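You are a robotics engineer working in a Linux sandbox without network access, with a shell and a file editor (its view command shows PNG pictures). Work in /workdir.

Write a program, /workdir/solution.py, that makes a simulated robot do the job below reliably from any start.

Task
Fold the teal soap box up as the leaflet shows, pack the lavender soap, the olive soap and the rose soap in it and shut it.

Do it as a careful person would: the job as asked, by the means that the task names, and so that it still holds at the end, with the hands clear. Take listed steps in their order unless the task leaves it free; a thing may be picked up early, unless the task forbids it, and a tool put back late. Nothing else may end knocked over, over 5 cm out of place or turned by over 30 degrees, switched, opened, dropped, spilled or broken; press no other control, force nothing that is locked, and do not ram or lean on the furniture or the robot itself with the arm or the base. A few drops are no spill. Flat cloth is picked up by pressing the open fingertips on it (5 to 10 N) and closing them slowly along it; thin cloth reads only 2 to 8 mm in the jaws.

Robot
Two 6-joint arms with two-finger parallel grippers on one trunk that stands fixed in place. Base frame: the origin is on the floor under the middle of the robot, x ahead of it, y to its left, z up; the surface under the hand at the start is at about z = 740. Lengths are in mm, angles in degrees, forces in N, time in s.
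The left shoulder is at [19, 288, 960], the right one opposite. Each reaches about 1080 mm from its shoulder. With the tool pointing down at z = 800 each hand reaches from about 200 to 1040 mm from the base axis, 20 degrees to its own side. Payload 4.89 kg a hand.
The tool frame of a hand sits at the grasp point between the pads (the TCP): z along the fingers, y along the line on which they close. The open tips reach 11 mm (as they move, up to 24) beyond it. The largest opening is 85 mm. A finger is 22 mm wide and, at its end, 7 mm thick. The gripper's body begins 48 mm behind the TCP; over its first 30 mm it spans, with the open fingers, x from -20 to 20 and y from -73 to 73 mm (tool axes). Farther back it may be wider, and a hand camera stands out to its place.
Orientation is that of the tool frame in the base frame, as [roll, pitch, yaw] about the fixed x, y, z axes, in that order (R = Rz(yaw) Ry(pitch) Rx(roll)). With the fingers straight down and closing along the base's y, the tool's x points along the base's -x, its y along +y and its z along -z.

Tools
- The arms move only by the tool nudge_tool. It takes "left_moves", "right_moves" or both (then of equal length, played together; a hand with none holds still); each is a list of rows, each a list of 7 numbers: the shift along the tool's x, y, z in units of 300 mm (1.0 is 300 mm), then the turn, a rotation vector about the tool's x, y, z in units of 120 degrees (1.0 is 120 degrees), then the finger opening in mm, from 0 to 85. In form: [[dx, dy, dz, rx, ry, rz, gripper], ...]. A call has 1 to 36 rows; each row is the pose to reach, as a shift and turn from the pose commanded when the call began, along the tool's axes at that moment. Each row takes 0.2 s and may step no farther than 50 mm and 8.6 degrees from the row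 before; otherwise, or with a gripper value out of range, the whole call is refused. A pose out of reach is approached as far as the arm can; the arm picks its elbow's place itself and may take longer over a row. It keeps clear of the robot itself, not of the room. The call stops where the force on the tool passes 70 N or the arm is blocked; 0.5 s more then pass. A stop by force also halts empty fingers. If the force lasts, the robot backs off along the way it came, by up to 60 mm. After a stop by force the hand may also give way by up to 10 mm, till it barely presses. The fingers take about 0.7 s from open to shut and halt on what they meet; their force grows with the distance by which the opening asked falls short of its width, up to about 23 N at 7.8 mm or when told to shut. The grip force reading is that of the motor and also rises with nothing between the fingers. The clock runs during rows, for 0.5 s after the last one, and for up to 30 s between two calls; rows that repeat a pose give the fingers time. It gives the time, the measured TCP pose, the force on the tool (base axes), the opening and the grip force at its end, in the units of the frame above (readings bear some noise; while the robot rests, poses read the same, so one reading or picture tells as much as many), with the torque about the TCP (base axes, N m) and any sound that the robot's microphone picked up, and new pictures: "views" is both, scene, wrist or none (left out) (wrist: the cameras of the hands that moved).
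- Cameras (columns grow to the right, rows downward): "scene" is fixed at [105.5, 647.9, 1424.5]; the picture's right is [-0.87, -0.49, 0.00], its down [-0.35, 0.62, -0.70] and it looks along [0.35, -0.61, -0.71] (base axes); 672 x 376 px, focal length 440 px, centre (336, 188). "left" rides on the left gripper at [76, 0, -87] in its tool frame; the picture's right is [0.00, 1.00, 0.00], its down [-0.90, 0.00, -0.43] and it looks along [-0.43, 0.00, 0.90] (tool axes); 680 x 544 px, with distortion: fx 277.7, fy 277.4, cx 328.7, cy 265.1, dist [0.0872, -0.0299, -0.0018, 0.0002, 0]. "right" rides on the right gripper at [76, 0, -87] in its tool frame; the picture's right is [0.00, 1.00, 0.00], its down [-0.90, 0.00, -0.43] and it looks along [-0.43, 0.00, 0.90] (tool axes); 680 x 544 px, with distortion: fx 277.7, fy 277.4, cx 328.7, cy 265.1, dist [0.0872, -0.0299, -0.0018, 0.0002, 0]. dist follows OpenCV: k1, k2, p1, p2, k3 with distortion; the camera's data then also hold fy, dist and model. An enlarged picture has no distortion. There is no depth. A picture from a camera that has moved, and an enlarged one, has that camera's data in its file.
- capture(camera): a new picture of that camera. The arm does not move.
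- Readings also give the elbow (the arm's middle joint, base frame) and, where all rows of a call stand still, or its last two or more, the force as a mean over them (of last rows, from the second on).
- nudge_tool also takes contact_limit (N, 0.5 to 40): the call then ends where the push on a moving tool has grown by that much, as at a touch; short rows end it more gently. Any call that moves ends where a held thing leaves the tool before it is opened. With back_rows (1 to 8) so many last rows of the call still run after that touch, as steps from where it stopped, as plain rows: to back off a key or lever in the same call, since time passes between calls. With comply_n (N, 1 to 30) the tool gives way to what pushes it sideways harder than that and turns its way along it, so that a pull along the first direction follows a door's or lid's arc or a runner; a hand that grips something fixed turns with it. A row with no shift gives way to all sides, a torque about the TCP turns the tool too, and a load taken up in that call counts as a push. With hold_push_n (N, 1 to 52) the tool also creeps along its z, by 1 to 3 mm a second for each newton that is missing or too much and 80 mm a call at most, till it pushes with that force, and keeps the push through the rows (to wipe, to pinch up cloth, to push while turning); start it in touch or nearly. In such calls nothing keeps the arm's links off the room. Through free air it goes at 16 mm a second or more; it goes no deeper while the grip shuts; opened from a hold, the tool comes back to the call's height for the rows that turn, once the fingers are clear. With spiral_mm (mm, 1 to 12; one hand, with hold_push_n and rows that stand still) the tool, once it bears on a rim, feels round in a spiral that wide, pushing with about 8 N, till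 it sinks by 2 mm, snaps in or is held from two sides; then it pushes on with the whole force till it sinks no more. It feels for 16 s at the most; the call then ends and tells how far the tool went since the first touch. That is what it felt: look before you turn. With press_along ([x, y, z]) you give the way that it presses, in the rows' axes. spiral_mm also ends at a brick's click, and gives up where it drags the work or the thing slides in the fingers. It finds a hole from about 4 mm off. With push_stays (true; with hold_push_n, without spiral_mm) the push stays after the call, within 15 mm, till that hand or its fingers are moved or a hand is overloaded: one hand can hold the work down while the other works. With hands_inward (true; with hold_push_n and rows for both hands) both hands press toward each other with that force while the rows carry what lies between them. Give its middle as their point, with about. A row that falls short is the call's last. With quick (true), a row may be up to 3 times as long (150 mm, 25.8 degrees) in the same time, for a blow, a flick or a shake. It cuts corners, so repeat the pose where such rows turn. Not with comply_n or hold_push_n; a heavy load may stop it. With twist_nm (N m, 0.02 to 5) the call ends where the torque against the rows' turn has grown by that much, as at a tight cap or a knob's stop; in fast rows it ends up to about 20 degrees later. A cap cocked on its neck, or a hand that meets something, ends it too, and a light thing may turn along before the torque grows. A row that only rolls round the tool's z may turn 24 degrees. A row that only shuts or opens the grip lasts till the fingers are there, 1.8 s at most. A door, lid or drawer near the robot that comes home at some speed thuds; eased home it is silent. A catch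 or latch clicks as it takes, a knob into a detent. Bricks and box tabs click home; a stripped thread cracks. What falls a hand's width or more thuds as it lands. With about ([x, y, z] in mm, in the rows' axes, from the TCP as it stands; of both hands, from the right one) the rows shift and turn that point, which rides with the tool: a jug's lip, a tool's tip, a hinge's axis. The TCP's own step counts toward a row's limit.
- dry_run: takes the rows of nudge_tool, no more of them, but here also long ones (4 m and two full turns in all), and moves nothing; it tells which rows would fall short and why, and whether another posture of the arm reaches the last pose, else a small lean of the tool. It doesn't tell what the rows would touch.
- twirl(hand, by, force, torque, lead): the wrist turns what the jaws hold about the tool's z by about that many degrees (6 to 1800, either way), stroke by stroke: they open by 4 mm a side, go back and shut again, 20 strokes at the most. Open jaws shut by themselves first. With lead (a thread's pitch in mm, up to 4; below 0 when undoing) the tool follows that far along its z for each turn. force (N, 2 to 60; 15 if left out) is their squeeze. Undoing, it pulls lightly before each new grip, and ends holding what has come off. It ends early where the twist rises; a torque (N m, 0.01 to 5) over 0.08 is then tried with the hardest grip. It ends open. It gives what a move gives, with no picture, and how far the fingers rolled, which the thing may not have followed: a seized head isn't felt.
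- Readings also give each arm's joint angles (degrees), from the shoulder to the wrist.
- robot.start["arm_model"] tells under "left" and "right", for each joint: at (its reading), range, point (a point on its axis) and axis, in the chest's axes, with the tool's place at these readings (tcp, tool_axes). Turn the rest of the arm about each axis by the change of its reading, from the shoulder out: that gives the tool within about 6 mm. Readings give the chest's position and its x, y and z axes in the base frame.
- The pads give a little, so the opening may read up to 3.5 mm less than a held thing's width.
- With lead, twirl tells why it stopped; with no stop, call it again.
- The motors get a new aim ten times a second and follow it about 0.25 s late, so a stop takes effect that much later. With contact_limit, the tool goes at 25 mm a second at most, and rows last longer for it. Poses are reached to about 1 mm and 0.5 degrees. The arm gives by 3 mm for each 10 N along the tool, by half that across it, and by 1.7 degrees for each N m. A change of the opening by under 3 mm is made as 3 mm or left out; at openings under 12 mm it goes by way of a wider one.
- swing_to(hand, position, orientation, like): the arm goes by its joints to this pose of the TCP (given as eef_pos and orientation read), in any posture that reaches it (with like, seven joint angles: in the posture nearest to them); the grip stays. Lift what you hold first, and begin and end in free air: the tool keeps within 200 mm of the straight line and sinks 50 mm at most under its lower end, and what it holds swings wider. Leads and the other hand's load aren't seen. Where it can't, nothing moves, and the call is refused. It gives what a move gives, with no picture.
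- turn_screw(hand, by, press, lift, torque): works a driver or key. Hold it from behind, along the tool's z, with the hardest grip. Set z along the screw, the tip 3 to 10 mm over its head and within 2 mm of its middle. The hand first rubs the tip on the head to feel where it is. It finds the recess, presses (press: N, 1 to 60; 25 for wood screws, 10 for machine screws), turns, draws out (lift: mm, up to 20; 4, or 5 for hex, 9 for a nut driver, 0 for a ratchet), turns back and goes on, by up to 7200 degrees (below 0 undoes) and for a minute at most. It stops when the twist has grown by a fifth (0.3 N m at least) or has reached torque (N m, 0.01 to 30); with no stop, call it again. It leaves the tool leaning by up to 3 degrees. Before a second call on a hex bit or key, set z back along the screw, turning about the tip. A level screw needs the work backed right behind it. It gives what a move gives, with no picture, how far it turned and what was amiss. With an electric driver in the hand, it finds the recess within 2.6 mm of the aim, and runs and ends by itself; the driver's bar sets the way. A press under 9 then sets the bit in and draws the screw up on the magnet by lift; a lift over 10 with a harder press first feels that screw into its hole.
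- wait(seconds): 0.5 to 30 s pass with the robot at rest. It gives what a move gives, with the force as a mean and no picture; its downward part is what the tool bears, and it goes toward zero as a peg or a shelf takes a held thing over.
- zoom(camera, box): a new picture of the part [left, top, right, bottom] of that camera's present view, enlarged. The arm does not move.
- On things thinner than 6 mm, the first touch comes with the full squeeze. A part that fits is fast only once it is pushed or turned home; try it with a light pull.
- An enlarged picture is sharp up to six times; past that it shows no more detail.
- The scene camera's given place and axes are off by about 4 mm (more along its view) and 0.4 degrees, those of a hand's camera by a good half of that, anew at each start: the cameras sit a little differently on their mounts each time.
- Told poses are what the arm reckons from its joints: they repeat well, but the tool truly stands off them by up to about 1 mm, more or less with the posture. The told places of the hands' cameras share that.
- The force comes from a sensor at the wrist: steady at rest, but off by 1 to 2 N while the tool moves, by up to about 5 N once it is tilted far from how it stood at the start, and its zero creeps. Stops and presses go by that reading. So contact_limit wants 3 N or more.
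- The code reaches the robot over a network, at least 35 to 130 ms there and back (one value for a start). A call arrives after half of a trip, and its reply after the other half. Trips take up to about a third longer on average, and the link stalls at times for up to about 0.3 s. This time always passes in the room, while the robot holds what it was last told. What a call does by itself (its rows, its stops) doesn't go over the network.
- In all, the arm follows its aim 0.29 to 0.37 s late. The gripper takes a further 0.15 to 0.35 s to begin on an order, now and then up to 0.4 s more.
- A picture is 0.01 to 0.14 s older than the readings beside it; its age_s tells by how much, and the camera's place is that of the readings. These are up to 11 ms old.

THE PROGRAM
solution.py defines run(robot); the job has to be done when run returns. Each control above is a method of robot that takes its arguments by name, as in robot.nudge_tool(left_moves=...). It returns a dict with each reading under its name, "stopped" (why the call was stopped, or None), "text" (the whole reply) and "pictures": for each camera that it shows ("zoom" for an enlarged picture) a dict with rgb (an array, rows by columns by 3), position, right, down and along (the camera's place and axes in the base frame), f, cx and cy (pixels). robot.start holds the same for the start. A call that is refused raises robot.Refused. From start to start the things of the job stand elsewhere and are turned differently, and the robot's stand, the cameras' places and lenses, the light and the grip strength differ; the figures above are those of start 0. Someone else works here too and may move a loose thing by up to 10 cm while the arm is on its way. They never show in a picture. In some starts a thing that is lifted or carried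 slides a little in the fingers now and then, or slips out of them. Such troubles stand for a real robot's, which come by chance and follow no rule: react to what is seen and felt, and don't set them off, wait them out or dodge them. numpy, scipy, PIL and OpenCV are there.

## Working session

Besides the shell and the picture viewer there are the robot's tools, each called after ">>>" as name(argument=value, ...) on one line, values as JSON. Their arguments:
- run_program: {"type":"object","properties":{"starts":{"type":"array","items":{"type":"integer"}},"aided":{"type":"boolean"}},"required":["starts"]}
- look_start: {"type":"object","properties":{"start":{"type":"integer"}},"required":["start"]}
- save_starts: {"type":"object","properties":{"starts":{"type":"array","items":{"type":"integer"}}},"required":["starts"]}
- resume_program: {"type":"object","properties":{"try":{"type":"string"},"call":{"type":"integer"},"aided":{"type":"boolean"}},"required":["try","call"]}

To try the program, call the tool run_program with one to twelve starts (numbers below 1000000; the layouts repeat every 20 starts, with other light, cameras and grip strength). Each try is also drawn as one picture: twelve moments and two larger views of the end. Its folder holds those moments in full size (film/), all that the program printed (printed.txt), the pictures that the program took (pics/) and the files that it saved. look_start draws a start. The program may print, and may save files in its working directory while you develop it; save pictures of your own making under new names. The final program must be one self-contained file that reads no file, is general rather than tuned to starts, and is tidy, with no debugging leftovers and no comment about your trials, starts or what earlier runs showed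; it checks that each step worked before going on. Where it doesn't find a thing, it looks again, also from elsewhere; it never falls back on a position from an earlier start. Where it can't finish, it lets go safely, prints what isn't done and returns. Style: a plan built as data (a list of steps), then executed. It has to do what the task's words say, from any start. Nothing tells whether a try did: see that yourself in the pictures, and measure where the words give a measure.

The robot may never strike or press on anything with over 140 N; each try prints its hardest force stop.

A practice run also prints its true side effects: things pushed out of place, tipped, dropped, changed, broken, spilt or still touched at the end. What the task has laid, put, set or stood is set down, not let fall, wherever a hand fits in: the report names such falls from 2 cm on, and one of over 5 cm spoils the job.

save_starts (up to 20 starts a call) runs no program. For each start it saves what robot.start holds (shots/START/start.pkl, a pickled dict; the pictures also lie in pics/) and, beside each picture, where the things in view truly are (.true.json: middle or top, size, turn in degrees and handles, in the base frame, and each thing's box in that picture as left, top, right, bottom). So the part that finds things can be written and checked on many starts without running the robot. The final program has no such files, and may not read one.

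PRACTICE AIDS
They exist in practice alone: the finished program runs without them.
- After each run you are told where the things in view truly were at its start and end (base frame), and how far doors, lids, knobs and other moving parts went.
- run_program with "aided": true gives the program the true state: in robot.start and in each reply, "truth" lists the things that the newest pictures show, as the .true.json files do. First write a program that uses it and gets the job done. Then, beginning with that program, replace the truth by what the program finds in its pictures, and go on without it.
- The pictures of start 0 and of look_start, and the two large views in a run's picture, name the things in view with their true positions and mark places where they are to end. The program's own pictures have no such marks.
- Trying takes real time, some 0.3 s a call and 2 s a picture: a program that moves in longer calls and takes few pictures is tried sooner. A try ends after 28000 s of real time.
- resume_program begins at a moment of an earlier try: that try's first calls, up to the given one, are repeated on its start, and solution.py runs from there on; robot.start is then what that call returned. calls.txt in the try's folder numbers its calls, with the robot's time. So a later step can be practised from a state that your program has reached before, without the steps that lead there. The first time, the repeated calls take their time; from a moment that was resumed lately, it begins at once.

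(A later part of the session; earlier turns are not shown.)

```bash
cd /workdir; ls; wc -l src/*.py; diff -rq src src_056
```

```text
__pycache__
dev
final_048.py
pics
runs
shots
solution.py
src
src_034
src_035
src_040
src_047
src_048
src_056
start0
run036: hovering 0.7 above table makes the finger ride over the card edge (BAD, keep tip on table). slide_by_side works precisely
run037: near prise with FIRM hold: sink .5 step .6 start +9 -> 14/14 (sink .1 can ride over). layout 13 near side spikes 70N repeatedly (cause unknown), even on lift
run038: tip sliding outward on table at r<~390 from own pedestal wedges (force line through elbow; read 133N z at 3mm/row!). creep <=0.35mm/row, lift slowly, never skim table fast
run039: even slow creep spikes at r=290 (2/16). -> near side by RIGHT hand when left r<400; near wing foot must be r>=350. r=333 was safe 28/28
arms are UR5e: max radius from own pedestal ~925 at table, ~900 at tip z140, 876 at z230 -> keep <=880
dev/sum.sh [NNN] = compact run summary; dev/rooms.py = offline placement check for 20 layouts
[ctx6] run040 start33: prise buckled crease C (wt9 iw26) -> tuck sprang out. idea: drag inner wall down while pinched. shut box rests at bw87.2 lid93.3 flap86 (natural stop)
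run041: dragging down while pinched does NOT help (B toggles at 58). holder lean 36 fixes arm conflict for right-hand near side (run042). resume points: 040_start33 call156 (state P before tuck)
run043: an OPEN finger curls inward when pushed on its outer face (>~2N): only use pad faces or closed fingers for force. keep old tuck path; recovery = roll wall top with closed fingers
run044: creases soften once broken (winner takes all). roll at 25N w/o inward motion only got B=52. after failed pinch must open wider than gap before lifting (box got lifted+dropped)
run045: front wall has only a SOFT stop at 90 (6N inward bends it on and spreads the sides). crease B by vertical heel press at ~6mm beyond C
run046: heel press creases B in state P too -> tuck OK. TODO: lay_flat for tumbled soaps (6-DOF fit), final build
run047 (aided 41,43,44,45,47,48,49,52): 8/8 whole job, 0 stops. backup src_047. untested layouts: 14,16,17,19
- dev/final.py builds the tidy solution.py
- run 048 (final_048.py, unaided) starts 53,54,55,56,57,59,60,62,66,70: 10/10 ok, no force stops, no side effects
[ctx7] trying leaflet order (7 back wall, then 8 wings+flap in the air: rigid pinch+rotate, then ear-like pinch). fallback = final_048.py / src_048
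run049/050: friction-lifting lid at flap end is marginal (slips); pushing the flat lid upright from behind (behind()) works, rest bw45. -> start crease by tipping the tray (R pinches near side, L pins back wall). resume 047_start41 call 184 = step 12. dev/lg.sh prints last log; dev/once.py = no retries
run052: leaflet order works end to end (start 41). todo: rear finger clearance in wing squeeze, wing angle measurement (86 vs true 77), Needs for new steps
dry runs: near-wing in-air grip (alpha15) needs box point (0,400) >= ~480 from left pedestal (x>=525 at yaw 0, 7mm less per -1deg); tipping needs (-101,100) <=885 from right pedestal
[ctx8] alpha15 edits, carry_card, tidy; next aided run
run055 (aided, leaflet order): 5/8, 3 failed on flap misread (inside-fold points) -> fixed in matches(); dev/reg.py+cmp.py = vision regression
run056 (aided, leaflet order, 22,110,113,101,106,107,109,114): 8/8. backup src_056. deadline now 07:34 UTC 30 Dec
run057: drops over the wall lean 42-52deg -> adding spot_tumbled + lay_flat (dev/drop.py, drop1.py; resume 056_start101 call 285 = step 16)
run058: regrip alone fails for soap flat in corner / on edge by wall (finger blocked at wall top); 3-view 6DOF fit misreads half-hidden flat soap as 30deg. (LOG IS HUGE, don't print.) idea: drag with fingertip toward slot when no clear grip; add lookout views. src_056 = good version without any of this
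  156 src/a_head.py
  239 src/b_vision.py
  155 src/c_rig.py
  172 src/d_room.py
  581 src/e_steps.py
  268 src/f_pack.py
   81 src/g_plan.py
 1652 total
Files src/d_room.py and src_056/d_room.py differ
Files src/e_steps.py and src_056/e_steps.py differ
Files src/f_pack.py and src_056/f_pack.py differ
```

```bash
cd /workdir; cat src/f_pack.py; cat src/g_plan.py
```

```text
# ---------------------------------------------------------------- packing

# A grip in the soap's frame: spin 90 takes it by its length, spin 0 by its width.
Grip = namedtuple("Grip", "tip axes span")
FLOOR = 2 * HALF_CARD


def relative(pose, frame):
    """A soap's pose in that frame, with the smaller of the two turns that describe it."""
    return np.array([*(pose[:2] - frame[:2]) @ turn(UP, frame[2])[:2, :2], (pose[2] - frame[2] + 90) % 180 - 90])


def slot_pose(box, slot):
    return np.array([*placed((slot, 1.5), box.pose), box.pose[2] + 90])


def in_box(box, pose):
    return (np.abs(relative(pose, box.pose)[:2]) < (100, 68)).all()


def obstacles(job, name):
    """Points on the box and on the other soaps, in the base frame with heights from the table."""
    rim = box_rim(job.box, job.box.pose)
    others = [soap_outline(pose) for other, pose in job.soaps.items() if other != name]
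    return np.vstack([rim, (rim * (1, 1, 0.5))[rim[:, 2] < 50],
                      *(np.c_[outline, np.full(len(outline), SOAP_SIZE[2] + FLOOR)] for outline in others)])


def look_down(job, spot):
    """A picture by the open right hand from over that spot."""
    job.rig.frame = np.array([*spot, job.box.pose[2]])
    lean = np.clip((12 - Room.from_pedestals(spot)) / LEAN_REACH, 0, 30)
    outward = np.subtract(spot, PEDESTALS[1])
    tilt = turn(np.cross(UP, (*outward / np.linalg.norm(outward), 0)) @ turn(UP, job.box.pose[2]), lean)
    job.rig.move("right", Way((0, 0, 140), tilt @ fingers_down(), 82), step=35, rest=2)
    return job.rig.view("right")


def locate_soap(job, name):
    """Bring the open right hand over a soap and look, until it is seen to lie flat and still there."""
    expected = None
    for _ in range(6):
        if name not in job.soaps:
            job.park(*HANDS)
            job.note_soaps([job.rig.view(hand) for hand in HANDS])
        if name not in job.soaps:
            job.note_soaps(job.overview((380, 520, 660)))
            job.park(*HANDS)
            continue
        expected = job.soaps.pop(name)
        seen = job.note_soaps([look_down(job, expected[:2])])[name]
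        if seen is not None and np.linalg.norm(seen[:2] - expected[:2]) < 20:
            return seen
    if expected is not None:
        job.soaps[name] = expected
        job.astray.add(name)
    raise Trouble(f"the {name} soap is not seen to lie flat anywhere")


def choose_grip(job, name, pose, bottom, sides=(0, 1)):
    """The plainest grip for which the open hand has room: upright and by the length if it can be."""
    spin_to_base = turn(UP, pose[2])
    points = (obstacles(job, name) - (*pose[:2], 0)) @ spin_to_base
    camera_side = placed((-1, -0.3), (0, 0, job.box.pose[2] - pose[2]))
    choices = []
    for side, pitch, height in product(sides, range(-30, 31, 10), (2, 6)):
        spin, span = 90 - 90 * side, SOAP_SIZE[side]
        axes = max((fingers_down(spin + flip) for flip in (0, 180)), key=lambda axes: axes[:2, 0] @ camera_side)
        axes = axes @ turn((0, 1, 0), pitch)
        tip = (bottom + height + 11 * abs(polar(pitch)[1])) * UP
        across, along, beyond = ((points - tip) @ axes).T
        clear = np.max([np.abs(across) - np.interp(-beyond, (37, 59), (11, 20)), beyond,
                        np.abs(along) - span / 2 - 6 - np.interp(-beyond, (0, 6, 37, 45), (7, 12.5, 13, 30))], 0).min()
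        wrist = pose[:2] - (spin_to_base @ axes[:, 2])[:2] * np.degrees(LEAN_REACH)
        room = min(clear, Room.from_pedestals(wrist), 2)
        choices.append((10 * room - abs(pitch) / 5 - height / 2 + spin / 9, Grip(tip, axes, span)))
    return max(choices, key=lambda choice: choice[0])[1]


def free_place(job, name, pose):
    """A place on the table near that pose at which a soap can be taken in any way."""
    places = grid(MAP_X[::3], MAP_Y[::3]).reshape(-1, 2)
    places = places[np.linalg.norm(places - pose[:2], axis=1) < 330]
    crowding = np.linalg.norm(places[:, None] - obstacles(job, name)[None, ::4, :2], axis=2).min(1)
    room = np.min([crowding - 85, job.room.from_tall(places) - 100, Room.from_pedestals(places) - 20,
                   places[:, 0] - job.room.edge - 70, -(places - job.box.pose[:2]) @ polar(job.box.pose[2] + 90)], 0)
    best = np.argmax(10 * np.minimum(room, 0) - np.linalg.norm(places - pose[:2], axis=1))
    return np.array([*places[best], pose[2]])


def carry_ways(job, name, grip, start, goal):
    """Ways that keep a soap low, yet clear of what is ahead even if it sags in the fingers."""
    points = obstacles(job, name)
    poses = np.linspace(start, goal, 2 + int(np.linalg.norm(goal[:2] - start[:2]) / 15))
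    tops = [points[Room.from_soaps(points[:, :2], [pose]) < 20, 2].max(initial=-4) for pose in poses]
    rises = np.maximum.accumulate(maximum_filter1d(tops, 5)) + 22
    return [at_pose(grip, pose, rise) for pose, rise in zip(poses, rises)]


def lower(rig):
    """Lower what the right hand holds until it rests.  Gives the height of the fingertips."""
    x, y, _ = rig.tip("right")
    rig.feel("right", Way((x, y, -2)), limit=5, step=4)
    return rig.tip("right")[2]


def release(rig, opening):
    rig.move("right", Way(opening=opening), rest=3)
    rig.lift("right", 70)


def move_soap(job, name, grip, pose, goal, pitch=0.0):
    """Take a soap from its pose to the goal, tilt it there by pitch and set it down."""
    rig = job.rig
    tilted = grip._replace(axes=grip.axes @ turn((0, 1, 0), pitch))
    ways = carry_ways(job, name, grip, pose, goal)
    ways.append(at_pose(tilted, goal, ways[-1].tip[2] - grip.tip[2]))
    log("   grip",pose,grip.tip,grip.span,"%.2f"%grip.axes[2,2],goal,pitch)

    def holds():
        return abs(rig.gap("right") - grip.span) < 5

    job.astray.add(name)
    rig.frame = BASE_FRAME
    rig.move("right", at_pose(grip, pose, 100, grip.span + 13), at_pose(grip, pose, 55), step=35)
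    if rig.feel("right", at_pose(grip, pose, 1), limit=6, step=5):
        log("   blocked",rig.tip("right"))
        return rig.lift("right", 100)
    rig.move("right", at_pose(grip, pose, opening=grip.span - 8), rest=5)
    log("   held",rig.gap("right"),rig.force("right"))
    if holds():
        rig.move("right", *ways, rest=1, may_stop=True)
        log("   carried",rig.gap("right"),rig.force("right"),rig.tip("right"),rig.reply["stopped"])
    if holds() and lower(rig) > grip.tip[2] + 20:
        log("   high",rig.tip("right"))
        rig.lift("right", 75)
        rig.move("right", at_pose(grip, pose, 73), may_stop=True)
        lower(rig)
    log("   down",rig.tip("right")[2])
    if holds() and not pitch:
        job.astray.remove(name)
    job.soaps[name] = np.array([*rig.tip("right")[:2], goal[2]])
    release(rig, grip.span + 8)


def lay_flat(job, name):
    """Look at a soap from three sides.  If it leans, stands or lies on something, take it by its more
    level axis and lay it on a free place.  Tells whether there was need of that."""
    spots = placed([(10, 0), (70, 0), (40, -70)], (*job.soaps[name][:2], job.box.pose[2]))
    found = spot_tumbled(name, [look_down(job, spot) for spot in spots])
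    if found is None:
        return False
    middle, axes = found
    side = np.argmin(np.abs(axes[2, :2]))
    pose = np.array([*middle[:2], np.degrees(np.arctan2(axes[1, side], axes[0, side])) - 90 * side])
    job.soaps[name] = pose
    log("   tumbled",middle,np.degrees(np.arcsin(axes[2])))
    if middle[2] < SOAP_SIZE[2] / 2 + 8 and abs(axes[2, 2]) > 0.96:
        return False
    grip = choose_grip(job, name, pose, middle[2] - SOAP_SIZE[2] / 2, [side])
    across, _, along = axes[:, 2] @ turn(UP, pose[2]) @ grip.axes
    pitch = np.clip(np.degrees(np.arctan(-across / along)), -35, 35) - np.degrees(np.arcsin(grip.axes[2, 0]))
    move_soap(job, name, grip, pose, free_place(job, name, pose), pitch)
    return True


def pack(job, name, slot):
    """Put a soap in its slot; one that slips, or lands askew, is looked for and taken again.
    One that cannot be taken upright and by its length goes by way of a free place."""
    box = job.box
    for _ in range(8):
        job.park("right")
        job.note_soaps(job.look(*HANDS))
        if name in job.astray and lay_flat(job, name):
            continue
        pose, goal = locate_soap(job, name), slot_pose(box, slot)
        log("   soap",relative(pose, goal))
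        if name not in job.astray and (np.abs(relative(pose, goal)) < (11, 6, 7)).all():
            return
        grip = choose_grip(job, name, pose, FLOOR * in_box(box, pose))
        facing = np.degrees(np.arctan2(-grip.axes[1, 0], -grip.axes[0, 0]))
        goal[2] = pose[2] + (box.pose[2] - pose[2] - facing + 180) % 360 - 180
        if grip.span != SOAP_SIZE[0] or grip.axes[2, 2] > -0.99:
            goal = free_place(job, name, pose)
        move_soap(job, name, grip, pose, goal)
    raise Trouble(f"the {name} soap does not get to its place")


SLOTS = dict(zip(SOAPS, (-57, 0, 57)))


def check_soaps(job):
    for name, slot in SLOTS.items():
        pack(job, name, slot)


# ---------------------------------------------------------------- shutting

LID_TOP = 47.9


def under_lid(back, lid, distance, lean):
    """The way of the left fingertips against the lid's outer face, that far from its crease."""
    normal = polar(back + lid - 90)
    stand_off = HALF_CARD + 4 + 7 * abs(polar(-lean) @ normal) - 4 * (polar(90 - lean) @ normal)
    spot = (71.5, HALF_CARD) + 45.2 * polar(back) + distance * polar(back + lid) + stand_off * normal
    return Way((0, *spot), crosswise("left", lean), 0)


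def lower_lid(job):
    """Bring the lid down with the left hand while the right steers the flap in behind the front wall."""
    rig, box = job.rig, job.box

    def lid_at(rise):
        return under_lid(90.5, 89.5 - rise, 64 + rise / 10, 42)

    def guide(y, height):
        return Way((0, y - 11, height), crosswise("right"), 0)

    hold_front(job)
    lid = max(box.angles["lid"], 0)
    upright = [under_lid(back, lid + 3, 108, np.interp(back + lid, (45, 90, 130), (45, 25, 42)))
               for back in np.linspace(30, 90, 9)]
    rig.move("left", Way((0, 300, 45), crosswise("left", 45), 0))
    rig.move("left", Way((0, 255, 42)), *upright, under_lid(90.5, max(lid, 12), 95, 32),
             under_lid(90.5, max(lid, 24), 75, 40), lid_at(min(55, 90 - lid)), lid_at(45), step=10, rest=2)
    peek(job, "45")
    rig.lift("right", 75)
    rig.move("right", Way((0, -125, 80)), guide(-105, 80))
    rig.move("left", lid_at(38), lid_at(32), lid_at(27), step=5, rest=2)
    peek(job, "27")
    rig.move("right", guide(-85, 72), guide(-70, 65), guide(-59, 60), step=6, rest=2)
    peek(job, "tuck")
    rig.move_both({"left": [lid_at(23), lid_at(19)], "right": [guide(-59, 51), guide(-59, 50.5)]}, step=2, rest=2)
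    peek(job, "19")
    rig.move("left", lid_at(15), lid_at(11), step=1.5, rest=2)
    peek(job, "11")
    rig.move("right", guide(-90, 60), Way((0, -130, 120)), step=10)
    peek(job, "off")
    rig.move("left", lid_at(5), lid_at(1.5), step=1.5, rest=3)
    peek(job, "0")
    rig.move("left", Way(rig.tip("left") + 10 * UP), step=3)
    box.angles.update({"back wall": 87.5, "lid": 92.5, "flap": 87.0})
    job.park(*HANDS)
    job.look(*HANDS)


def shut(job):
    """Shut the lid, press its front level with the walls and see that it stays there."""
    rig, box = job.rig, job.box

    def ajar():
        return 180 - box.angles["back wall"] - box.angles["lid"]

    job.park(*HANDS)
    job.look(*HANDS)
    if ajar() > 14:
        lower_lid(job)
    rig.move("right", Way((0, -44, 120), crosswise("right"), 0), Way((0, -44, 85)))
    blocked = rig.feel("right", Way((0, -44, 58)), Way((0, -44, LID_TOP - 1.5)), limit=12)
    peek(job, "pressed")
    job.park("right")
    rig.wait(15)
    job.look(*HANDS, crease="lid")
    if blocked or ajar() > 7:
        raise Trouble("the lid does not stay shut")


# ---------------------------------------------------------------- the plan

# creases are those in doubt when the step goes wrong; needs is the room it wants round the box.
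Step = namedtuple("Step", "title action arguments creases needs", defaults=((), (), None))
SIDES = ("near side", "far side")
PLAN = [
    Step("look over the table", survey),
    Step("fold one side up", fold_side, (1,), SIDES),
    Step("slide the blank by that side to where there is room", make_room, (TRAY_NEEDS, LID_NEEDS)),
    Step("fold the other side up", fold_side, (2,), SIDES, TRAY_NEEDS),
    *(Step(f"fold the {end} {row} ear in", fold_ear, (end, row), [f"{end} {row} ear"], TRAY_NEEDS)
      for end, row in (("near", "back"), ("far", "back"), ("far", "front"), ("near", "front"))),
    Step("raise the front wall", raise_front_wall, (), FRONT[:2], TRAY_NEEDS),
    Step("tuck the inner wall in over the ears", tuck_inner_wall, (), FRONT),
    Step("click the tabs home", click_tabs),
    Step("make room for the work on the lid", make_room, (LID_NEEDS,)),
    Step("raise the back wall", raise_back_wall, (), ["back wall", "lid"], LID_NEEDS),
    *(Step(f"fold the {end} wing in", fold_wing, (end,), [f"{end} wing"], LID_NEEDS) for end in ("far", "near")),
    Step("crease the flap", crease_flap, (), ["flap"], LID_NEEDS),
    *(Step(f"pack the {name} soap", pack, (name, slot)) for name, slot in SLOTS.items()),
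    Step("see that all soaps lie in their places", check_soaps),
    Step("shut the lid", shut, (), ["back wall", "lid", "flap"], SHUT_NEEDS),
]
ATTEMPTS = 4


def let_go(job):
    """Set down a soap that is held, release any card and take both hands up."""
    rig = job.rig
    rig.frame = job.box.pose
    for hand in HANDS:
        rig.aim[hand] = rig.measured(hand)
        if rig.gap(hand) > rig.opening[hand] + 1.5:
            if hand == "right" and rig.gap(hand) > SOAP_SIZE[1] - 5:
                lower(rig)
            rig.move(hand, Way(opening=min(rig.gap(hand) + 12, 85)), rest=4, may_stop=True)
    for hand in sorted(HANDS, key=lambda hand: rig.force(hand)[2]):
        if rig.tip(hand)[2] < 180:
            try:
                rig.lift(hand, 200)
            except Trouble:
                away = turn((-1, 0, 0), 15 * OWN_SIDE[hand]) @ rig.axes(hand)
                rig.move(hand, Way(rig.tip(hand) + 3 * UP, away), may_stop=True)
                rig.lift(hand, 200)


def recover(job, step):
    """Find out how things stand after a step has gone wrong."""
    let_go(job)
    if job.room:
        job.find_box(*step.creases)
    if step.needs and job.cramped(step.needs) > 5:
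        make_room(job, step.needs)


def carry_out(job, step):
    for attempt in range(ATTEMPTS):
        try:
            if attempt:
                recover(job, step)
            step.action(job, *step.arguments)
            return True
        except (Trouble, job.rig.robot.Refused) as trouble:
            print(f"{step.title}: {trouble}")
            log("TROUBLE", trouble)
    return False


def run(robot):
    job = Job(robot)
    for index, step in enumerate(PLAN):
        if not carry_out(job, step):
            try:
                let_go(job)
            except (Trouble, robot.Refused) as trouble:
                print(f"the hands could not be taken clear: {trouble}")
            print("Not done:", "; ".join(step.title for step in PLAN[index:]))
            return
    print("The box is folded, packed and shut.")
```

```bash
cd /workdir; cat src/a_head.py src/c_rig.py src/d_room.py
```

```text
"""Fold the teal soap box, pack the three soaps in it and shut it.

Lengths are in mm, angles in degrees, forces in N.  Heights count from the table.  The box frame
has its origin in the middle of the box's base, X along the long walls (away from the robot) and
Y toward the lid (to the robot's left).
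"""
import re
from collections import namedtuple
from itertools import product

import cv2
import numpy as np
from scipy.ndimage import map_coordinates, maximum_filter1d
from scipy.optimize import least_squares, minimize
from scipy.spatial.transform import Rotation

TABLE = 740.0
UP = np.array([0.0, 0.0, 1.0])
HANDS = ("left", "right")
OTHER = {"left": "right", "right": "left"}
OWN_SIDE = {"left": 1, "right": -1}
ENDS = {"near": -1, "far": 1}
FRONT = ("front wall", "wall top", "inner wall")
SOAP_SIZE = np.array([68.0, 44.0, 19.0])

# Colours are (log red/green, log blue/green), counted from those of the table top.
COLOURS = {"table": (0.0, -0.01), "white": (-0.10, 0.17), "teal": (-0.70, 0.20),
           "lavender": (0.05, 0.50), "olive": (-0.21, -0.23), "rose": (0.13, 0.27)}
SOAPS = ("lavender", "olive", "rose")


class Trouble(Exception):
    """A step did not go as planned."""


def turn(axis, degrees):
    return Rotation.from_rotvec(np.multiply(axis, degrees), degrees=True).as_matrix()


def polar(degrees):
    return np.array([np.cos(np.radians(degrees)), np.sin(np.radians(degrees))])


def placed(points, pose):
    """Points (X, Y) of a thing that lies at pose (x, y, yaw), in the base frame."""
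    return np.asarray(points, float) @ turn(UP, pose[2])[:2, :2].T + pose[:2]


def grid(xs, ys):
    return np.stack(np.meshgrid(xs, ys, indexing="ij"), -1).astype(float)


# ---------------------------------------------------------------- the blank

HALF_CARD = 1.4
Panel = namedtuple("Panel", "parent hinge out outline")


def strip(y0, y1, half0, half1):
    return [(-half0, y0), (half0, y0), (half1, y1), (-half1, y1)]


def blank_panels():
    """Each panel with its parent, a point on its crease, the way out from it and its outline."""
    panels = {
        "base": (None, (0, 0), (0, 0), strip(-71.5, 71.5, 101.5, 101.5)),
        "front wall": ("base", (0, -71.5), (0, -1), strip(-71.5, -116.6, 101.5, 101.5)),
        "wall top": ("front wall", (0, -116.6), (0, -1), strip(-116.6, -123.2, 98.7, 98.7)),
        "inner wall": ("wall top", (0, -123.2), (0, -1), strip(-123.2, -167.3, 98.0, 95.3)),
        "back wall": ("base", (0, 71.5), (0, 1), strip(71.5, 116.7, 101.5, 101.5)),
        "lid": ("back wall", (0, 116.7), (0, 1), strip(116.7, 249.7, 97.2, 97.2)),
        "flap": ("lid", (0, 249.7), (0, 1), strip(249.7, 286.5, 91.8, 80.3)),
    }
    pairs = {
        "side": ("base", (101.5, 0), (1, 0),
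                 [(101.5, -68.2), (146.5, -68.2), (146.5, 68.2), (101.5, 68.2)]),
        "front ear": ("side", (0, -68.2), (0, -1),
                      [(144.5, -68.2), (144.5, -108), (134.8, -127.5), (106.2, -127.5), (106.2, -68.2)]),
        "back ear": ("side", (0, 68.2), (0, 1),
                     [(144.5, 68.2), (144.5, 100), (134.8, 119.8), (106.2, 119.8), (106.2, 68.2)]),
        "wing": ("lid", (97.2, 0), (1, 0),
                 [(97.2, 123), (106, 126.5), (118.2, 137.7), (133.8, 164), (133.8, 229.3), (97.2, 243.3)]),
    }
    for end, sign in ENDS.items():
        for name, (parent, *shape) in pairs.items():
            parent = f"{end} side" if parent == "side" else parent
            panels[f"{end} {name}"] = (parent, *(np.multiply(part, (sign, 1)) for part in shape))
    return {name: Panel(parent, *(np.array(part, float) for part in shape))
            for name, (parent, *shape) in panels.items()}


PANELS = blank_panels()
Rim = namedtuple("Rim", "panel point out creased")


def panel_edges(panel):
    """Start, end and outward normal of each edge of a panel."""
    middle = panel.outline.mean(0)
    for a, b in zip(panel.outline, np.roll(panel.outline, -1, 0)):
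        out = np.array([b[1] - a[1], a[0] - b[0]]) / np.linalg.norm(b - a)
        yield a, b, out * np.sign(out @ (a - middle))


def rim_points(spacing=4.0):
    """Points along the edges of all panels, in the flat blank."""
    rows = []
    for index, (name, panel) in enumerate(PANELS.items()):
        creases = [p for n, p in PANELS.items() if p.parent and name in (n, p.parent)]
        for a, b, out in panel_edges(panel):
            creased = any(abs((a - p.hinge) @ p.out) + abs((b - p.hinge) @ p.out) < 0.1 for p in creases)
            count = max(1, int(np.linalg.norm(b - a) / spacing))
            for share in (np.arange(count) + 1) / (count + 1):
                rows.append((index, (*(a + share * (b - a)), 0.0), (*out, 0.0), creased))
    return Rim(*(np.array(column) for column in zip(*rows)))


RIM = rim_points()


def panel_frames(pose, angles):
    """Rotations and shifts that take each panel from the flat blank to where it is."""
    frames = {}
    for name, panel in PANELS.items():
        if panel.parent is None:
            frames[name] = turn(UP, pose[2]), np.array([pose[0], pose[1], HALF_CARD])
            continue
        axes, shift = frames[panel.parent]
        hinge = np.array([*panel.hinge, 0.0])
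        folded = axes @ turn((panel.out[1], -panel.out[0], 0), angles[name]) if angles[name] else axes
        frames[name] = folded, shift + (axes - folded) @ hinge
    return tuple(np.array(column) for column in zip(*frames.values()))


def crease_range(name, step):
    """Angles at which a crease may be found: ears can bend backward, walls stop at the sides."""
    return np.arange(-34.5 if name.endswith("ear") else 0.5, 92 if name in ("front wall", "back wall") else 125, step)


def panel_corners(pose, angles):
    return [panel.outline @ axes[:, :2].T + shift
            for panel, axes, shift in zip(PANELS.values(), *panel_frames(pose, angles))]


def card_along(eye, points, frames):
    """Where the ray from the eye through each point first meets card: 1 is at the point."""
    nearest = np.full(len(points), np.inf)
    for panel, axes, shift in zip(PANELS.values(), *frames):
        start, rays = (eye - shift) @ axes, (points - eye) @ axes
        share = -start[2] / np.where(np.abs(rays[:, 2]) < 1e-9, 1e-9, rays[:, 2])
        spots = start[:2] + share[:, None] * rays[:, :2]
        inside = share > 0
        for a, _, out in panel_edges(panel):
            inside &= (spots - a) @ out < 0.3
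        nearest = np.where(inside, np.minimum(nearest, share), nearest)
    return nearest


# ---------------------------------------------------------------- the hands

Way = namedtuple("Way", "tip axes opening", defaults=(None, None, None))
BASE_FRAME = np.zeros(3)
ROWS_PER_CALL = 24


def fingers_down(spin=0.0, lean=0.0):
    """Tool axes.  At spin 0 the fingers close along Y; lean tips the hand's body toward +Y."""
    return turn((-1, 0, 0), lean) @ turn(UP, spin) @ np.diag([-1.0, 1.0, -1.0])


def crosswise(hand, lean=0.0):
    """Fingers close along X; the camera, and the body by lean, go away from the other hand."""
    return fingers_down(-90 * OWN_SIDE[hand], lean * OWN_SIDE[hand])


def at_pose(way, pose, rise=0.0, opening=None):
    """A way that is given in the frame of a thing, in the base frame with the thing at that pose."""
    spin = turn(UP, pose[2])
    return Way((*pose[:2], rise) + spin @ way.tip, spin @ way.axes, opening)


def tip_length(opening):
    """How far the fingertips reach beyond the TCP."""
    return 24.3 - 57.15 + np.sqrt(57.15 ** 2 - (opening / 2 - 5.5) ** 2)


class Rig:
    """Moves the fingertips along ways that are given in the frame of a thing on the table."""

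    def __init__(self, robot):
        self.robot, self.reply = robot, robot.start
        self.frame = BASE_FRAME
        self.aim = {hand: self.measured(hand) for hand in HANDS}
        self.opening = {hand: float(np.clip(self.gap(hand), 0, 85)) for hand in HANDS}
        self.mounts = {hand: np.zeros(6) for hand in HANDS}
        self.clicks = 0

    def call(self, control, **arguments):
        self.reply = getattr(self.robot, control)(**arguments)
        self.clicks += sum(line.count("click") for line in self.reply["text"].splitlines() if "heard" in line)

    def measured(self, hand):
        axes = Rotation.from_euler("xyz", self.reply[f"{hand}_orientation"], degrees=True).as_matrix()
        return np.array(self.reply[f"{hand}_eef_pos"], float), axes

    def frame_in_base(self):
        return np.array([self.frame[0], self.frame[1], TABLE]), turn(UP, self.frame[2])

    def tip(self, hand):
        (origin, spin), (tcp, axes) = self.frame_in_base(), self.measured(hand)
        return (tcp + axes[:, 2] * tip_length(self.opening[hand]) - origin) @ spin

    def axes(self, hand):
        return self.frame_in_base()[1].T @ self.aim[hand][1]

    def force(self, hand):
        force = self.reply.get(f"{hand}_mean force") or self.reply[f"{hand}_contact_force"]
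        return np.array(force) @ self.frame_in_base()[1]

    def gap(self, hand):
        return self.reply[f"{hand}_gripper_width"]

    def view(self, hand):
        return View(self.robot.capture(camera=hand)["pictures"][hand], hand, self.mounts)

    def wait(self, seconds):
        self.call("wait", seconds=seconds)

    def key_poses(self, hand, ways):
        origin, spin = self.frame_in_base()
        (tcp, axes), opening = self.aim[hand], self.opening[hand]
        poses = []
        for way in ways:
            axes = axes if way.axes is None else spin @ way.axes
            opening = opening if way.opening is None else way.opening
            if way.tip is not None:
                tcp = origin + spin @ np.array(way.tip, float) - axes[:, 2] * tip_length(opening)
            poses.append((tcp, axes, opening))
        return poses

    def rows(self, keys, step):
        """The poses of each hand, row by row, such that the hands pass their key poses together."""
        keys = {hand: [(*self.aim[hand], None), *poses] for hand, poses in keys.items()}
        rows = {hand: [] for hand in keys}
        for leg in range(max(len(poses) for poses in keys.values()) - 1):
            ends = {hand: (poses + poses[-1:] * (leg + 1))[leg:leg + 2] for hand, poses in keys.items()}
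            swings = {hand: Rotation.from_matrix(a[1].T @ b[1]).as_rotvec(degrees=True)
                      for hand, (a, b) in ends.items()}
            count = int(np.ceil(max(1, *(np.linalg.norm(swing) / 6.001 for swing in swings.values()),
                                    *(np.linalg.norm(b[0] - a[0]) / (step + 0.001) for a, b in ends.values()))))
            for hand, (a, b) in ends.items():
                rows[hand] += [(a[0] + share * (b[0] - a[0]), a[1] @ turn(swings[hand], share), b[2])
                               for share in np.arange(1, count + 1) / count]
        return rows

    def play(self, rows, **options):
        """Send one call's rows.  Gives the reason why it ended early, if it did."""
        moves = {}
        for hand, poses in rows.items():
            here, facing = self.aim[hand]
            moves[f"{hand}_moves"] = [
                [*((tcp - here) @ facing / 300).tolist(),
                 *(Rotation.from_matrix(facing.T @ axes).as_rotvec(degrees=True) / 120).tolist(), float(opening)]
                for tcp, axes, opening in poses]
        self.call("nudge_tool", **moves, **options)
        stop = self.reply["stopped"] or ("out of reach" if "out of reach" in self.reply["text"] else None)
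        for hand, poses in rows.items():
            tcp, axes, self.opening[hand] = poses[-1]
            self.aim[hand] = self.measured(hand) if stop or "hold_push_n" in options else (tcp, axes)
        return stop

    def move_both(self, ways, step=25.0, rest=0, may_stop=False, **options):
        """Pass the ways, at most step mm a row, then rest some rows.  Tells whether a stop came."""
        rows = self.rows({hand: self.key_poses(hand, ways[hand]) for hand in ways}, step)
        rows = {hand: poses + poses[-1:] * rest for hand, poses in rows.items()}
        while any(rows.values()):
            played = ROWS_PER_CALL
            stop = self.play({hand: poses[:played] for hand, poses in rows.items()}, **options)
            if stop and may_stop:
                return True
            if stop:
                # Card that gives way between the fingers is reported like a thing that is lost.
                gave_way = re.search(r"row (\d+).*held thing left", stop)
                if not gave_way:
                    raise Trouble(f"a move ended early ({stop})")
                played = max(1, int(gave_way.group(1)))
            rows = {hand: poses[played:] for hand, poses in rows.items()}
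            if stop:
                rows = self.rows(rows, step)
        return False

    def move(self, hand, *ways, **options):
        return self.move_both({hand: ways}, **options)

    def feel(self, hand, *ways, limit=4.0, step=2.0):
        """Move gently until something is touched.  Tells whether it was."""
        return self.move(hand, *ways, step=step, may_stop=True, contact_limit=limit)

    def press(self, hand, force, *ways, stays=True, **options):
        """Press straight down; the push stays while the other hand works."""
        along = (-UP @ self.axes(hand)).tolist()
        self.move(hand, *(ways or [Way()]), hold_push_n=force, push_stays=stays, press_along=along,
                  **{"rest": 8, **options})

    def lift(self, hand, height):
        """Rise straight up, then take the aim from the reading, as a push leaves it too deep."""
        x, y, z = self.tip(hand)
        self.move(hand, *(Way((x, y, level)) for level in (z + 1.5, z + 4, z + 10, max(height, z + 20))), rest=2)
        (tcp, axes), (aim, facing) = self.measured(hand), self.aim[hand]
        askew = np.degrees(Rotation.from_matrix(axes.T @ facing).magnitude())
        self.aim[hand] = (tcp if np.linalg.norm(tcp - aim) > 1.2 else aim, axes if askew > 0.7 else facing)


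# ---------------------------------------------------------------- soaps, and room to work

def soap_outline(pose, spacing=6.0):
    half = SOAP_SIZE[:2] / 2
    corners = half * [(-1, -1), (1, -1), (1, 1), (-1, 1), (-1, -1)]
    sides = [np.linspace(a, b, int(np.linalg.norm(b - a) / spacing)) for a, b in zip(corners, corners[1:])]
    return placed(np.vstack(sides), pose)


SIGHT_LEVEL = 15.0
OUTWARD = polar(np.arange(0, 360, 15.0))


def soap_shadows(name, views):
    """For each picture that shows a soap: the eye, and the points at SIGHT_LEVEL that have the soap's colour."""
    cells = grid(MAP_X, MAP_Y)
    for view in views:
        mask = is_kind(view.kinds(), name) & view.clear
        mask = cv2.morphologyEx(mask.astype(np.uint8), cv2.MORPH_OPEN, np.ones((3, 3)))
        seen = view.read(mask, view.project(np.dstack([cells, np.full(cells.shape[:2], SIGHT_LEVEL)])))
        heaps = cv2.blur(seen.astype(np.float32), (17, 17))
        if heaps.max() < 0.15:
            continue
        middle = cells[np.unravel_index(np.argmax(cv2.GaussianBlur(heaps, (0, 0), 3)), heaps.shape)]
        near = middle + grid(*[np.arange(-60, 60, 0.7)] * 2).reshape(-1, 2)
        yield view.camera()[0], near[view.read(mask, view.project(np.c_[near, np.full(len(near), SIGHT_LEVEL)])) > 0]


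def spot_soap(name, views):
    """The pose of a soap that lies flat, from the picture that shows it best; None if none does."""
    corners = (SOAP_SIZE[:2] / 2 - 4) * [(-1, -1), (1, -1), (1, 1), (-1, 1)]
    found = []
    for eye, points in soap_shadows(name, views):
        extents = np.percentile(points @ OUTWARD, 99.7, axis=0)

        def misfit(values):
            top = placed(corners, values[:3])
            foot = top + (eye[:2] - top) * 11 / (eye[2] - 4)
            return (np.vstack([top, foot]) @ OUTWARD).max(0) + 3 + values[3] - extents

        x, y = np.linalg.eigh(np.cov(points.T))[1][:, 1]
        fit = least_squares(misfit, [*points.mean(0), np.degrees(np.arctan2(y, x)), 0])
        error = np.sqrt(np.mean(fit.fun ** 2)) + abs(fit.x[3]) / 2
        if error < 3.0:
            found.append((error + np.linalg.norm(eye - (*points.mean(0), 0)) / 150, fit.x[:3]))
    return min(found, key=lambda entry: entry[0])[1] if found else None


def spot_tumbled(name, views):
    """The middle and the axes of a soap that may lie in any way; None unless two pictures agree on it."""
    corners = (SOAP_SIZE / 2 - 4) * list(product((-1, 1), repeat=3))
    shadows = list(soap_shadows(name, views))
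    if len(shadows) < 2:
        return None
    extents = np.array([np.percentile(points @ OUTWARD, 99.7, axis=0) for _, points in shadows])

    def misfit(values, axes):
        spots = values[:3] + corners @ (turn(values[3:], 1) @ axes).T
        cast = [eye + (spots - eye) * (SIGHT_LEVEL - eye[2]) / (spots[:, 2:] - eye[2]) for eye, _ in shadows]
        excess = ((np.array(cast)[..., :2] @ OUTWARD).max(1) + 3 - extents).ravel()
        sunk = np.maximum(3 - spots[:, 2], 0)
        return np.append(excess / np.sqrt(1 + np.maximum(excess, 0)), 2 * sunk)    # a part may be hidden

    first = [*shadows[0][1].mean(0), 25, 0, 0, 0]
    guesses = [turn(UP, yaw) @ turn(axis, tilt) for yaw in range(0, 180, 45) for axis in np.eye(3)[:2]
               for tilt in (-45, 0, 45, 90)]
    fit, axes = min(((least_squares(misfit, first, args=(axes,)), axes) for axes in guesses), key=lambda f: f[0].cost)
    return (fit.x[:3], turn(fit.x[3:], 1) @ axes) if np.mean(fit.fun ** 2) < 4 else None


def box_rim(box, pose):
    """The box's rim points with the box at that pose."""
    axes, shifts = (part[RIM.panel] for part in panel_frames(pose, box.angles))
    return np.einsum("nij,nj->ni", axes, RIM.point) + shifts


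# What each stage of the work needs round the box.  hands: places with the room wanted there from
# tall things and from soaps.  feet: places where a finger stands on the table.  wrists: places
# where a wrist comes nearest to the robot, with the reach wanted there beyond the least.  A tightly
# folded arm can wedge its fingertips on the table, hence the extra reach where they touch it.
Needs = namedtuple("Needs", "hands feet wrists")
SIDE_NEEDS = {end: Needs(hands=[(160 * sign, 10, 54, 34)], feet=[(162 * sign, 0)], wrists=[(169 * sign, 0, 0)])
              for end, sign in ENDS.items()}
TRAY_NEEDS = Needs(
    hands=[(160, 10, 54, 34), (-160, 10, 54, 34), (145, 104, 50, 30), (-145, 104, 50, 30),
           (145, -104, 50, 30), (-145, -104, 50, 30), (0, -190, 70, 40), (0, -280, 75, 0)],
    feet=[(-166, 0)], wrists=[(-169, 0, 0), (-145, 143, 0), (-145, -143, 0), (0, -176, 100), (0, -337, 0)])
LID_NEEDS = Needs(
    hands=[(110, 170, 40, 0), (120, 250, 50, 0), (110, 360, 60, 0), (0, 400, 80, 0), (0, -200, 75, 0), (60, 0, 65, 0)],
    feet=[(-100, 0), (-100, 120)], wrists=[(0, 400, 200), (0, 520, 0), (-100, -175, 0)])
SHUT_NEEDS = Needs(hands=[(0, 300, 75, 0), (0, 400, 80, 0), (0, -200, 75, 0)],
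                   feet=[(-100, 0)], wrists=[(0, 400, 0), (0, 520, 0), (0, -260, 0)])
PEDESTALS = np.array([(60, 420), (60, -420)])
LEAST_REACH, EASY_REACH, MOST_REACH = 274, 600, 885
LEAN_REACH = 4.9    # mm by which a wrist moves out for each degree that the hand leans


def reaches(points):
    """How far the left and the right arm have to reach for these points."""
    return np.linalg.norm(points[..., None, :] - PEDESTALS, axis=-1)


def handier(*points):
    """The hand that gets at all these points with more ease."""
    return HANDS[np.argmin(np.abs(reaches(np.array(points)) - EASY_REACH).max(0))]


class Room:
    """The table's near edge, and how far each place on the table is from anything tall."""

    def __init__(self, views, box, soaps):
        maps = kind_maps(views)
        seen = (maps > -2).sum(0)
        bare = (2 * is_kind(maps, "table").sum(0) >= seen) & (seen > 0)
        known = [to_cells(part) for part in panel_corners(box.pose, box.angles)]
        known = cv2.dilate(paint(bare.shape, known), np.ones((5, 5)))
        for pose in soaps.values():
            known |= cv2.dilate(paint(bare.shape, [to_cells(soap_outline(pose))]), np.ones((11, 11)))
        free = cv2.medianBlur((bare | (known > 0)).astype(np.uint8), 3)
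        abreast = np.abs(MAP_Y - box.pose[1]) < 350
        self.edge = MAP_X[np.argmax(free[:, abreast].mean(1) > 0.6)]
        free[MAP_X < self.edge + 20] = 1
        self.distances = cv2.distanceTransform(free, cv2.DIST_L2, 5) * CELL - CELL / 2

    def from_tall(self, points):
        return map_coordinates(self.distances, np.moveaxis(to_cells(points), -1, 0), order=1)

    @staticmethod
    def from_soaps(points, soaps):
        distances = np.full(np.shape(points)[:-1], 500.0)
        for pose in soaps:
            beyond = np.abs((points - pose[:2]) @ turn(UP, pose[2])[:2, :2]) - SOAP_SIZE[:2] / 2
            distances = np.minimum(distances, np.linalg.norm(np.maximum(beyond, 0), axis=-1))
        return distances

    @staticmethod
    def from_pedestals(points):
        return reaches(points).min(-1) - LEAST_REACH

    def shortfall(self, needs, places, yaw, soaps, margin=0.0):
        """By how many mm the hands would be cramped with the box at each of these places."""
        needs = Needs(*map(np.array, needs))
        hands, feet, wrists = (places[..., None, :] + placed(part[:, :2], (0, 0, yaw)) for part in needs)
        ends = places[..., None, :] + placed([(-85, 0), (85, 0), (-100, 100)], (0, 0, yaw))
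        wants = [needs.hands[:, 2] - self.from_tall(hands), needs.hands[:, 3] - self.from_soaps(hands, soaps),
                 self.edge - feet[..., 0], needs.wrists[:, 2] - self.from_pedestals(wrists),
                 reaches(ends).max(-1) - MOST_REACH]
        return np.maximum(np.concatenate(wants, -1).max(-1) + margin, 0)

    def can_slide(self, rim, start, goal, soaps):
        def gap(share):
            points = placed(rim, start + share * (goal - start))
            return min(self.from_tall(points).min(), self.from_soaps(points, soaps).min())

        return gap(1) > 12 and all(gap(share) > min(gap(0) - 2 + 16 * share, 12) for share in np.arange(1, 16) / 16)

    def best_place(self, box, stages, soaps, yaws):
        """The best pose for these stages, the first above all, that the box can be slid to in one go."""
        places = grid(np.arange(340, 700, 4.0), np.arange(-120, 380, 8.0)).reshape(-1, 2)
        costs = np.array([
            sum(self.shortfall(needs, places, yaw, soaps, 12) * weight for needs, weight in zip(stages, (1, 0.2)))
            + 0.02 * np.maximum(places[:, 1] - 120, 0) + 0.2 * max(abs(yaw) - 6, 0)
            + 0.02 * np.linalg.norm(places - box.pose[:2], axis=1) + 0.03 * abs(yaw - box.pose[2]) for yaw in yaws])
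        rim = box_rim(box, (0, 0, 0))[::4, :2]
        for index in np.argsort(costs, axis=None)[:40000:2]:
            row, column = np.unravel_index(index, costs.shape)
            goal = np.array([*places[column], yaws[row]])
            if self.can_slide(rim, box.pose, goal, soaps):
                return goal
        return box.pose
```

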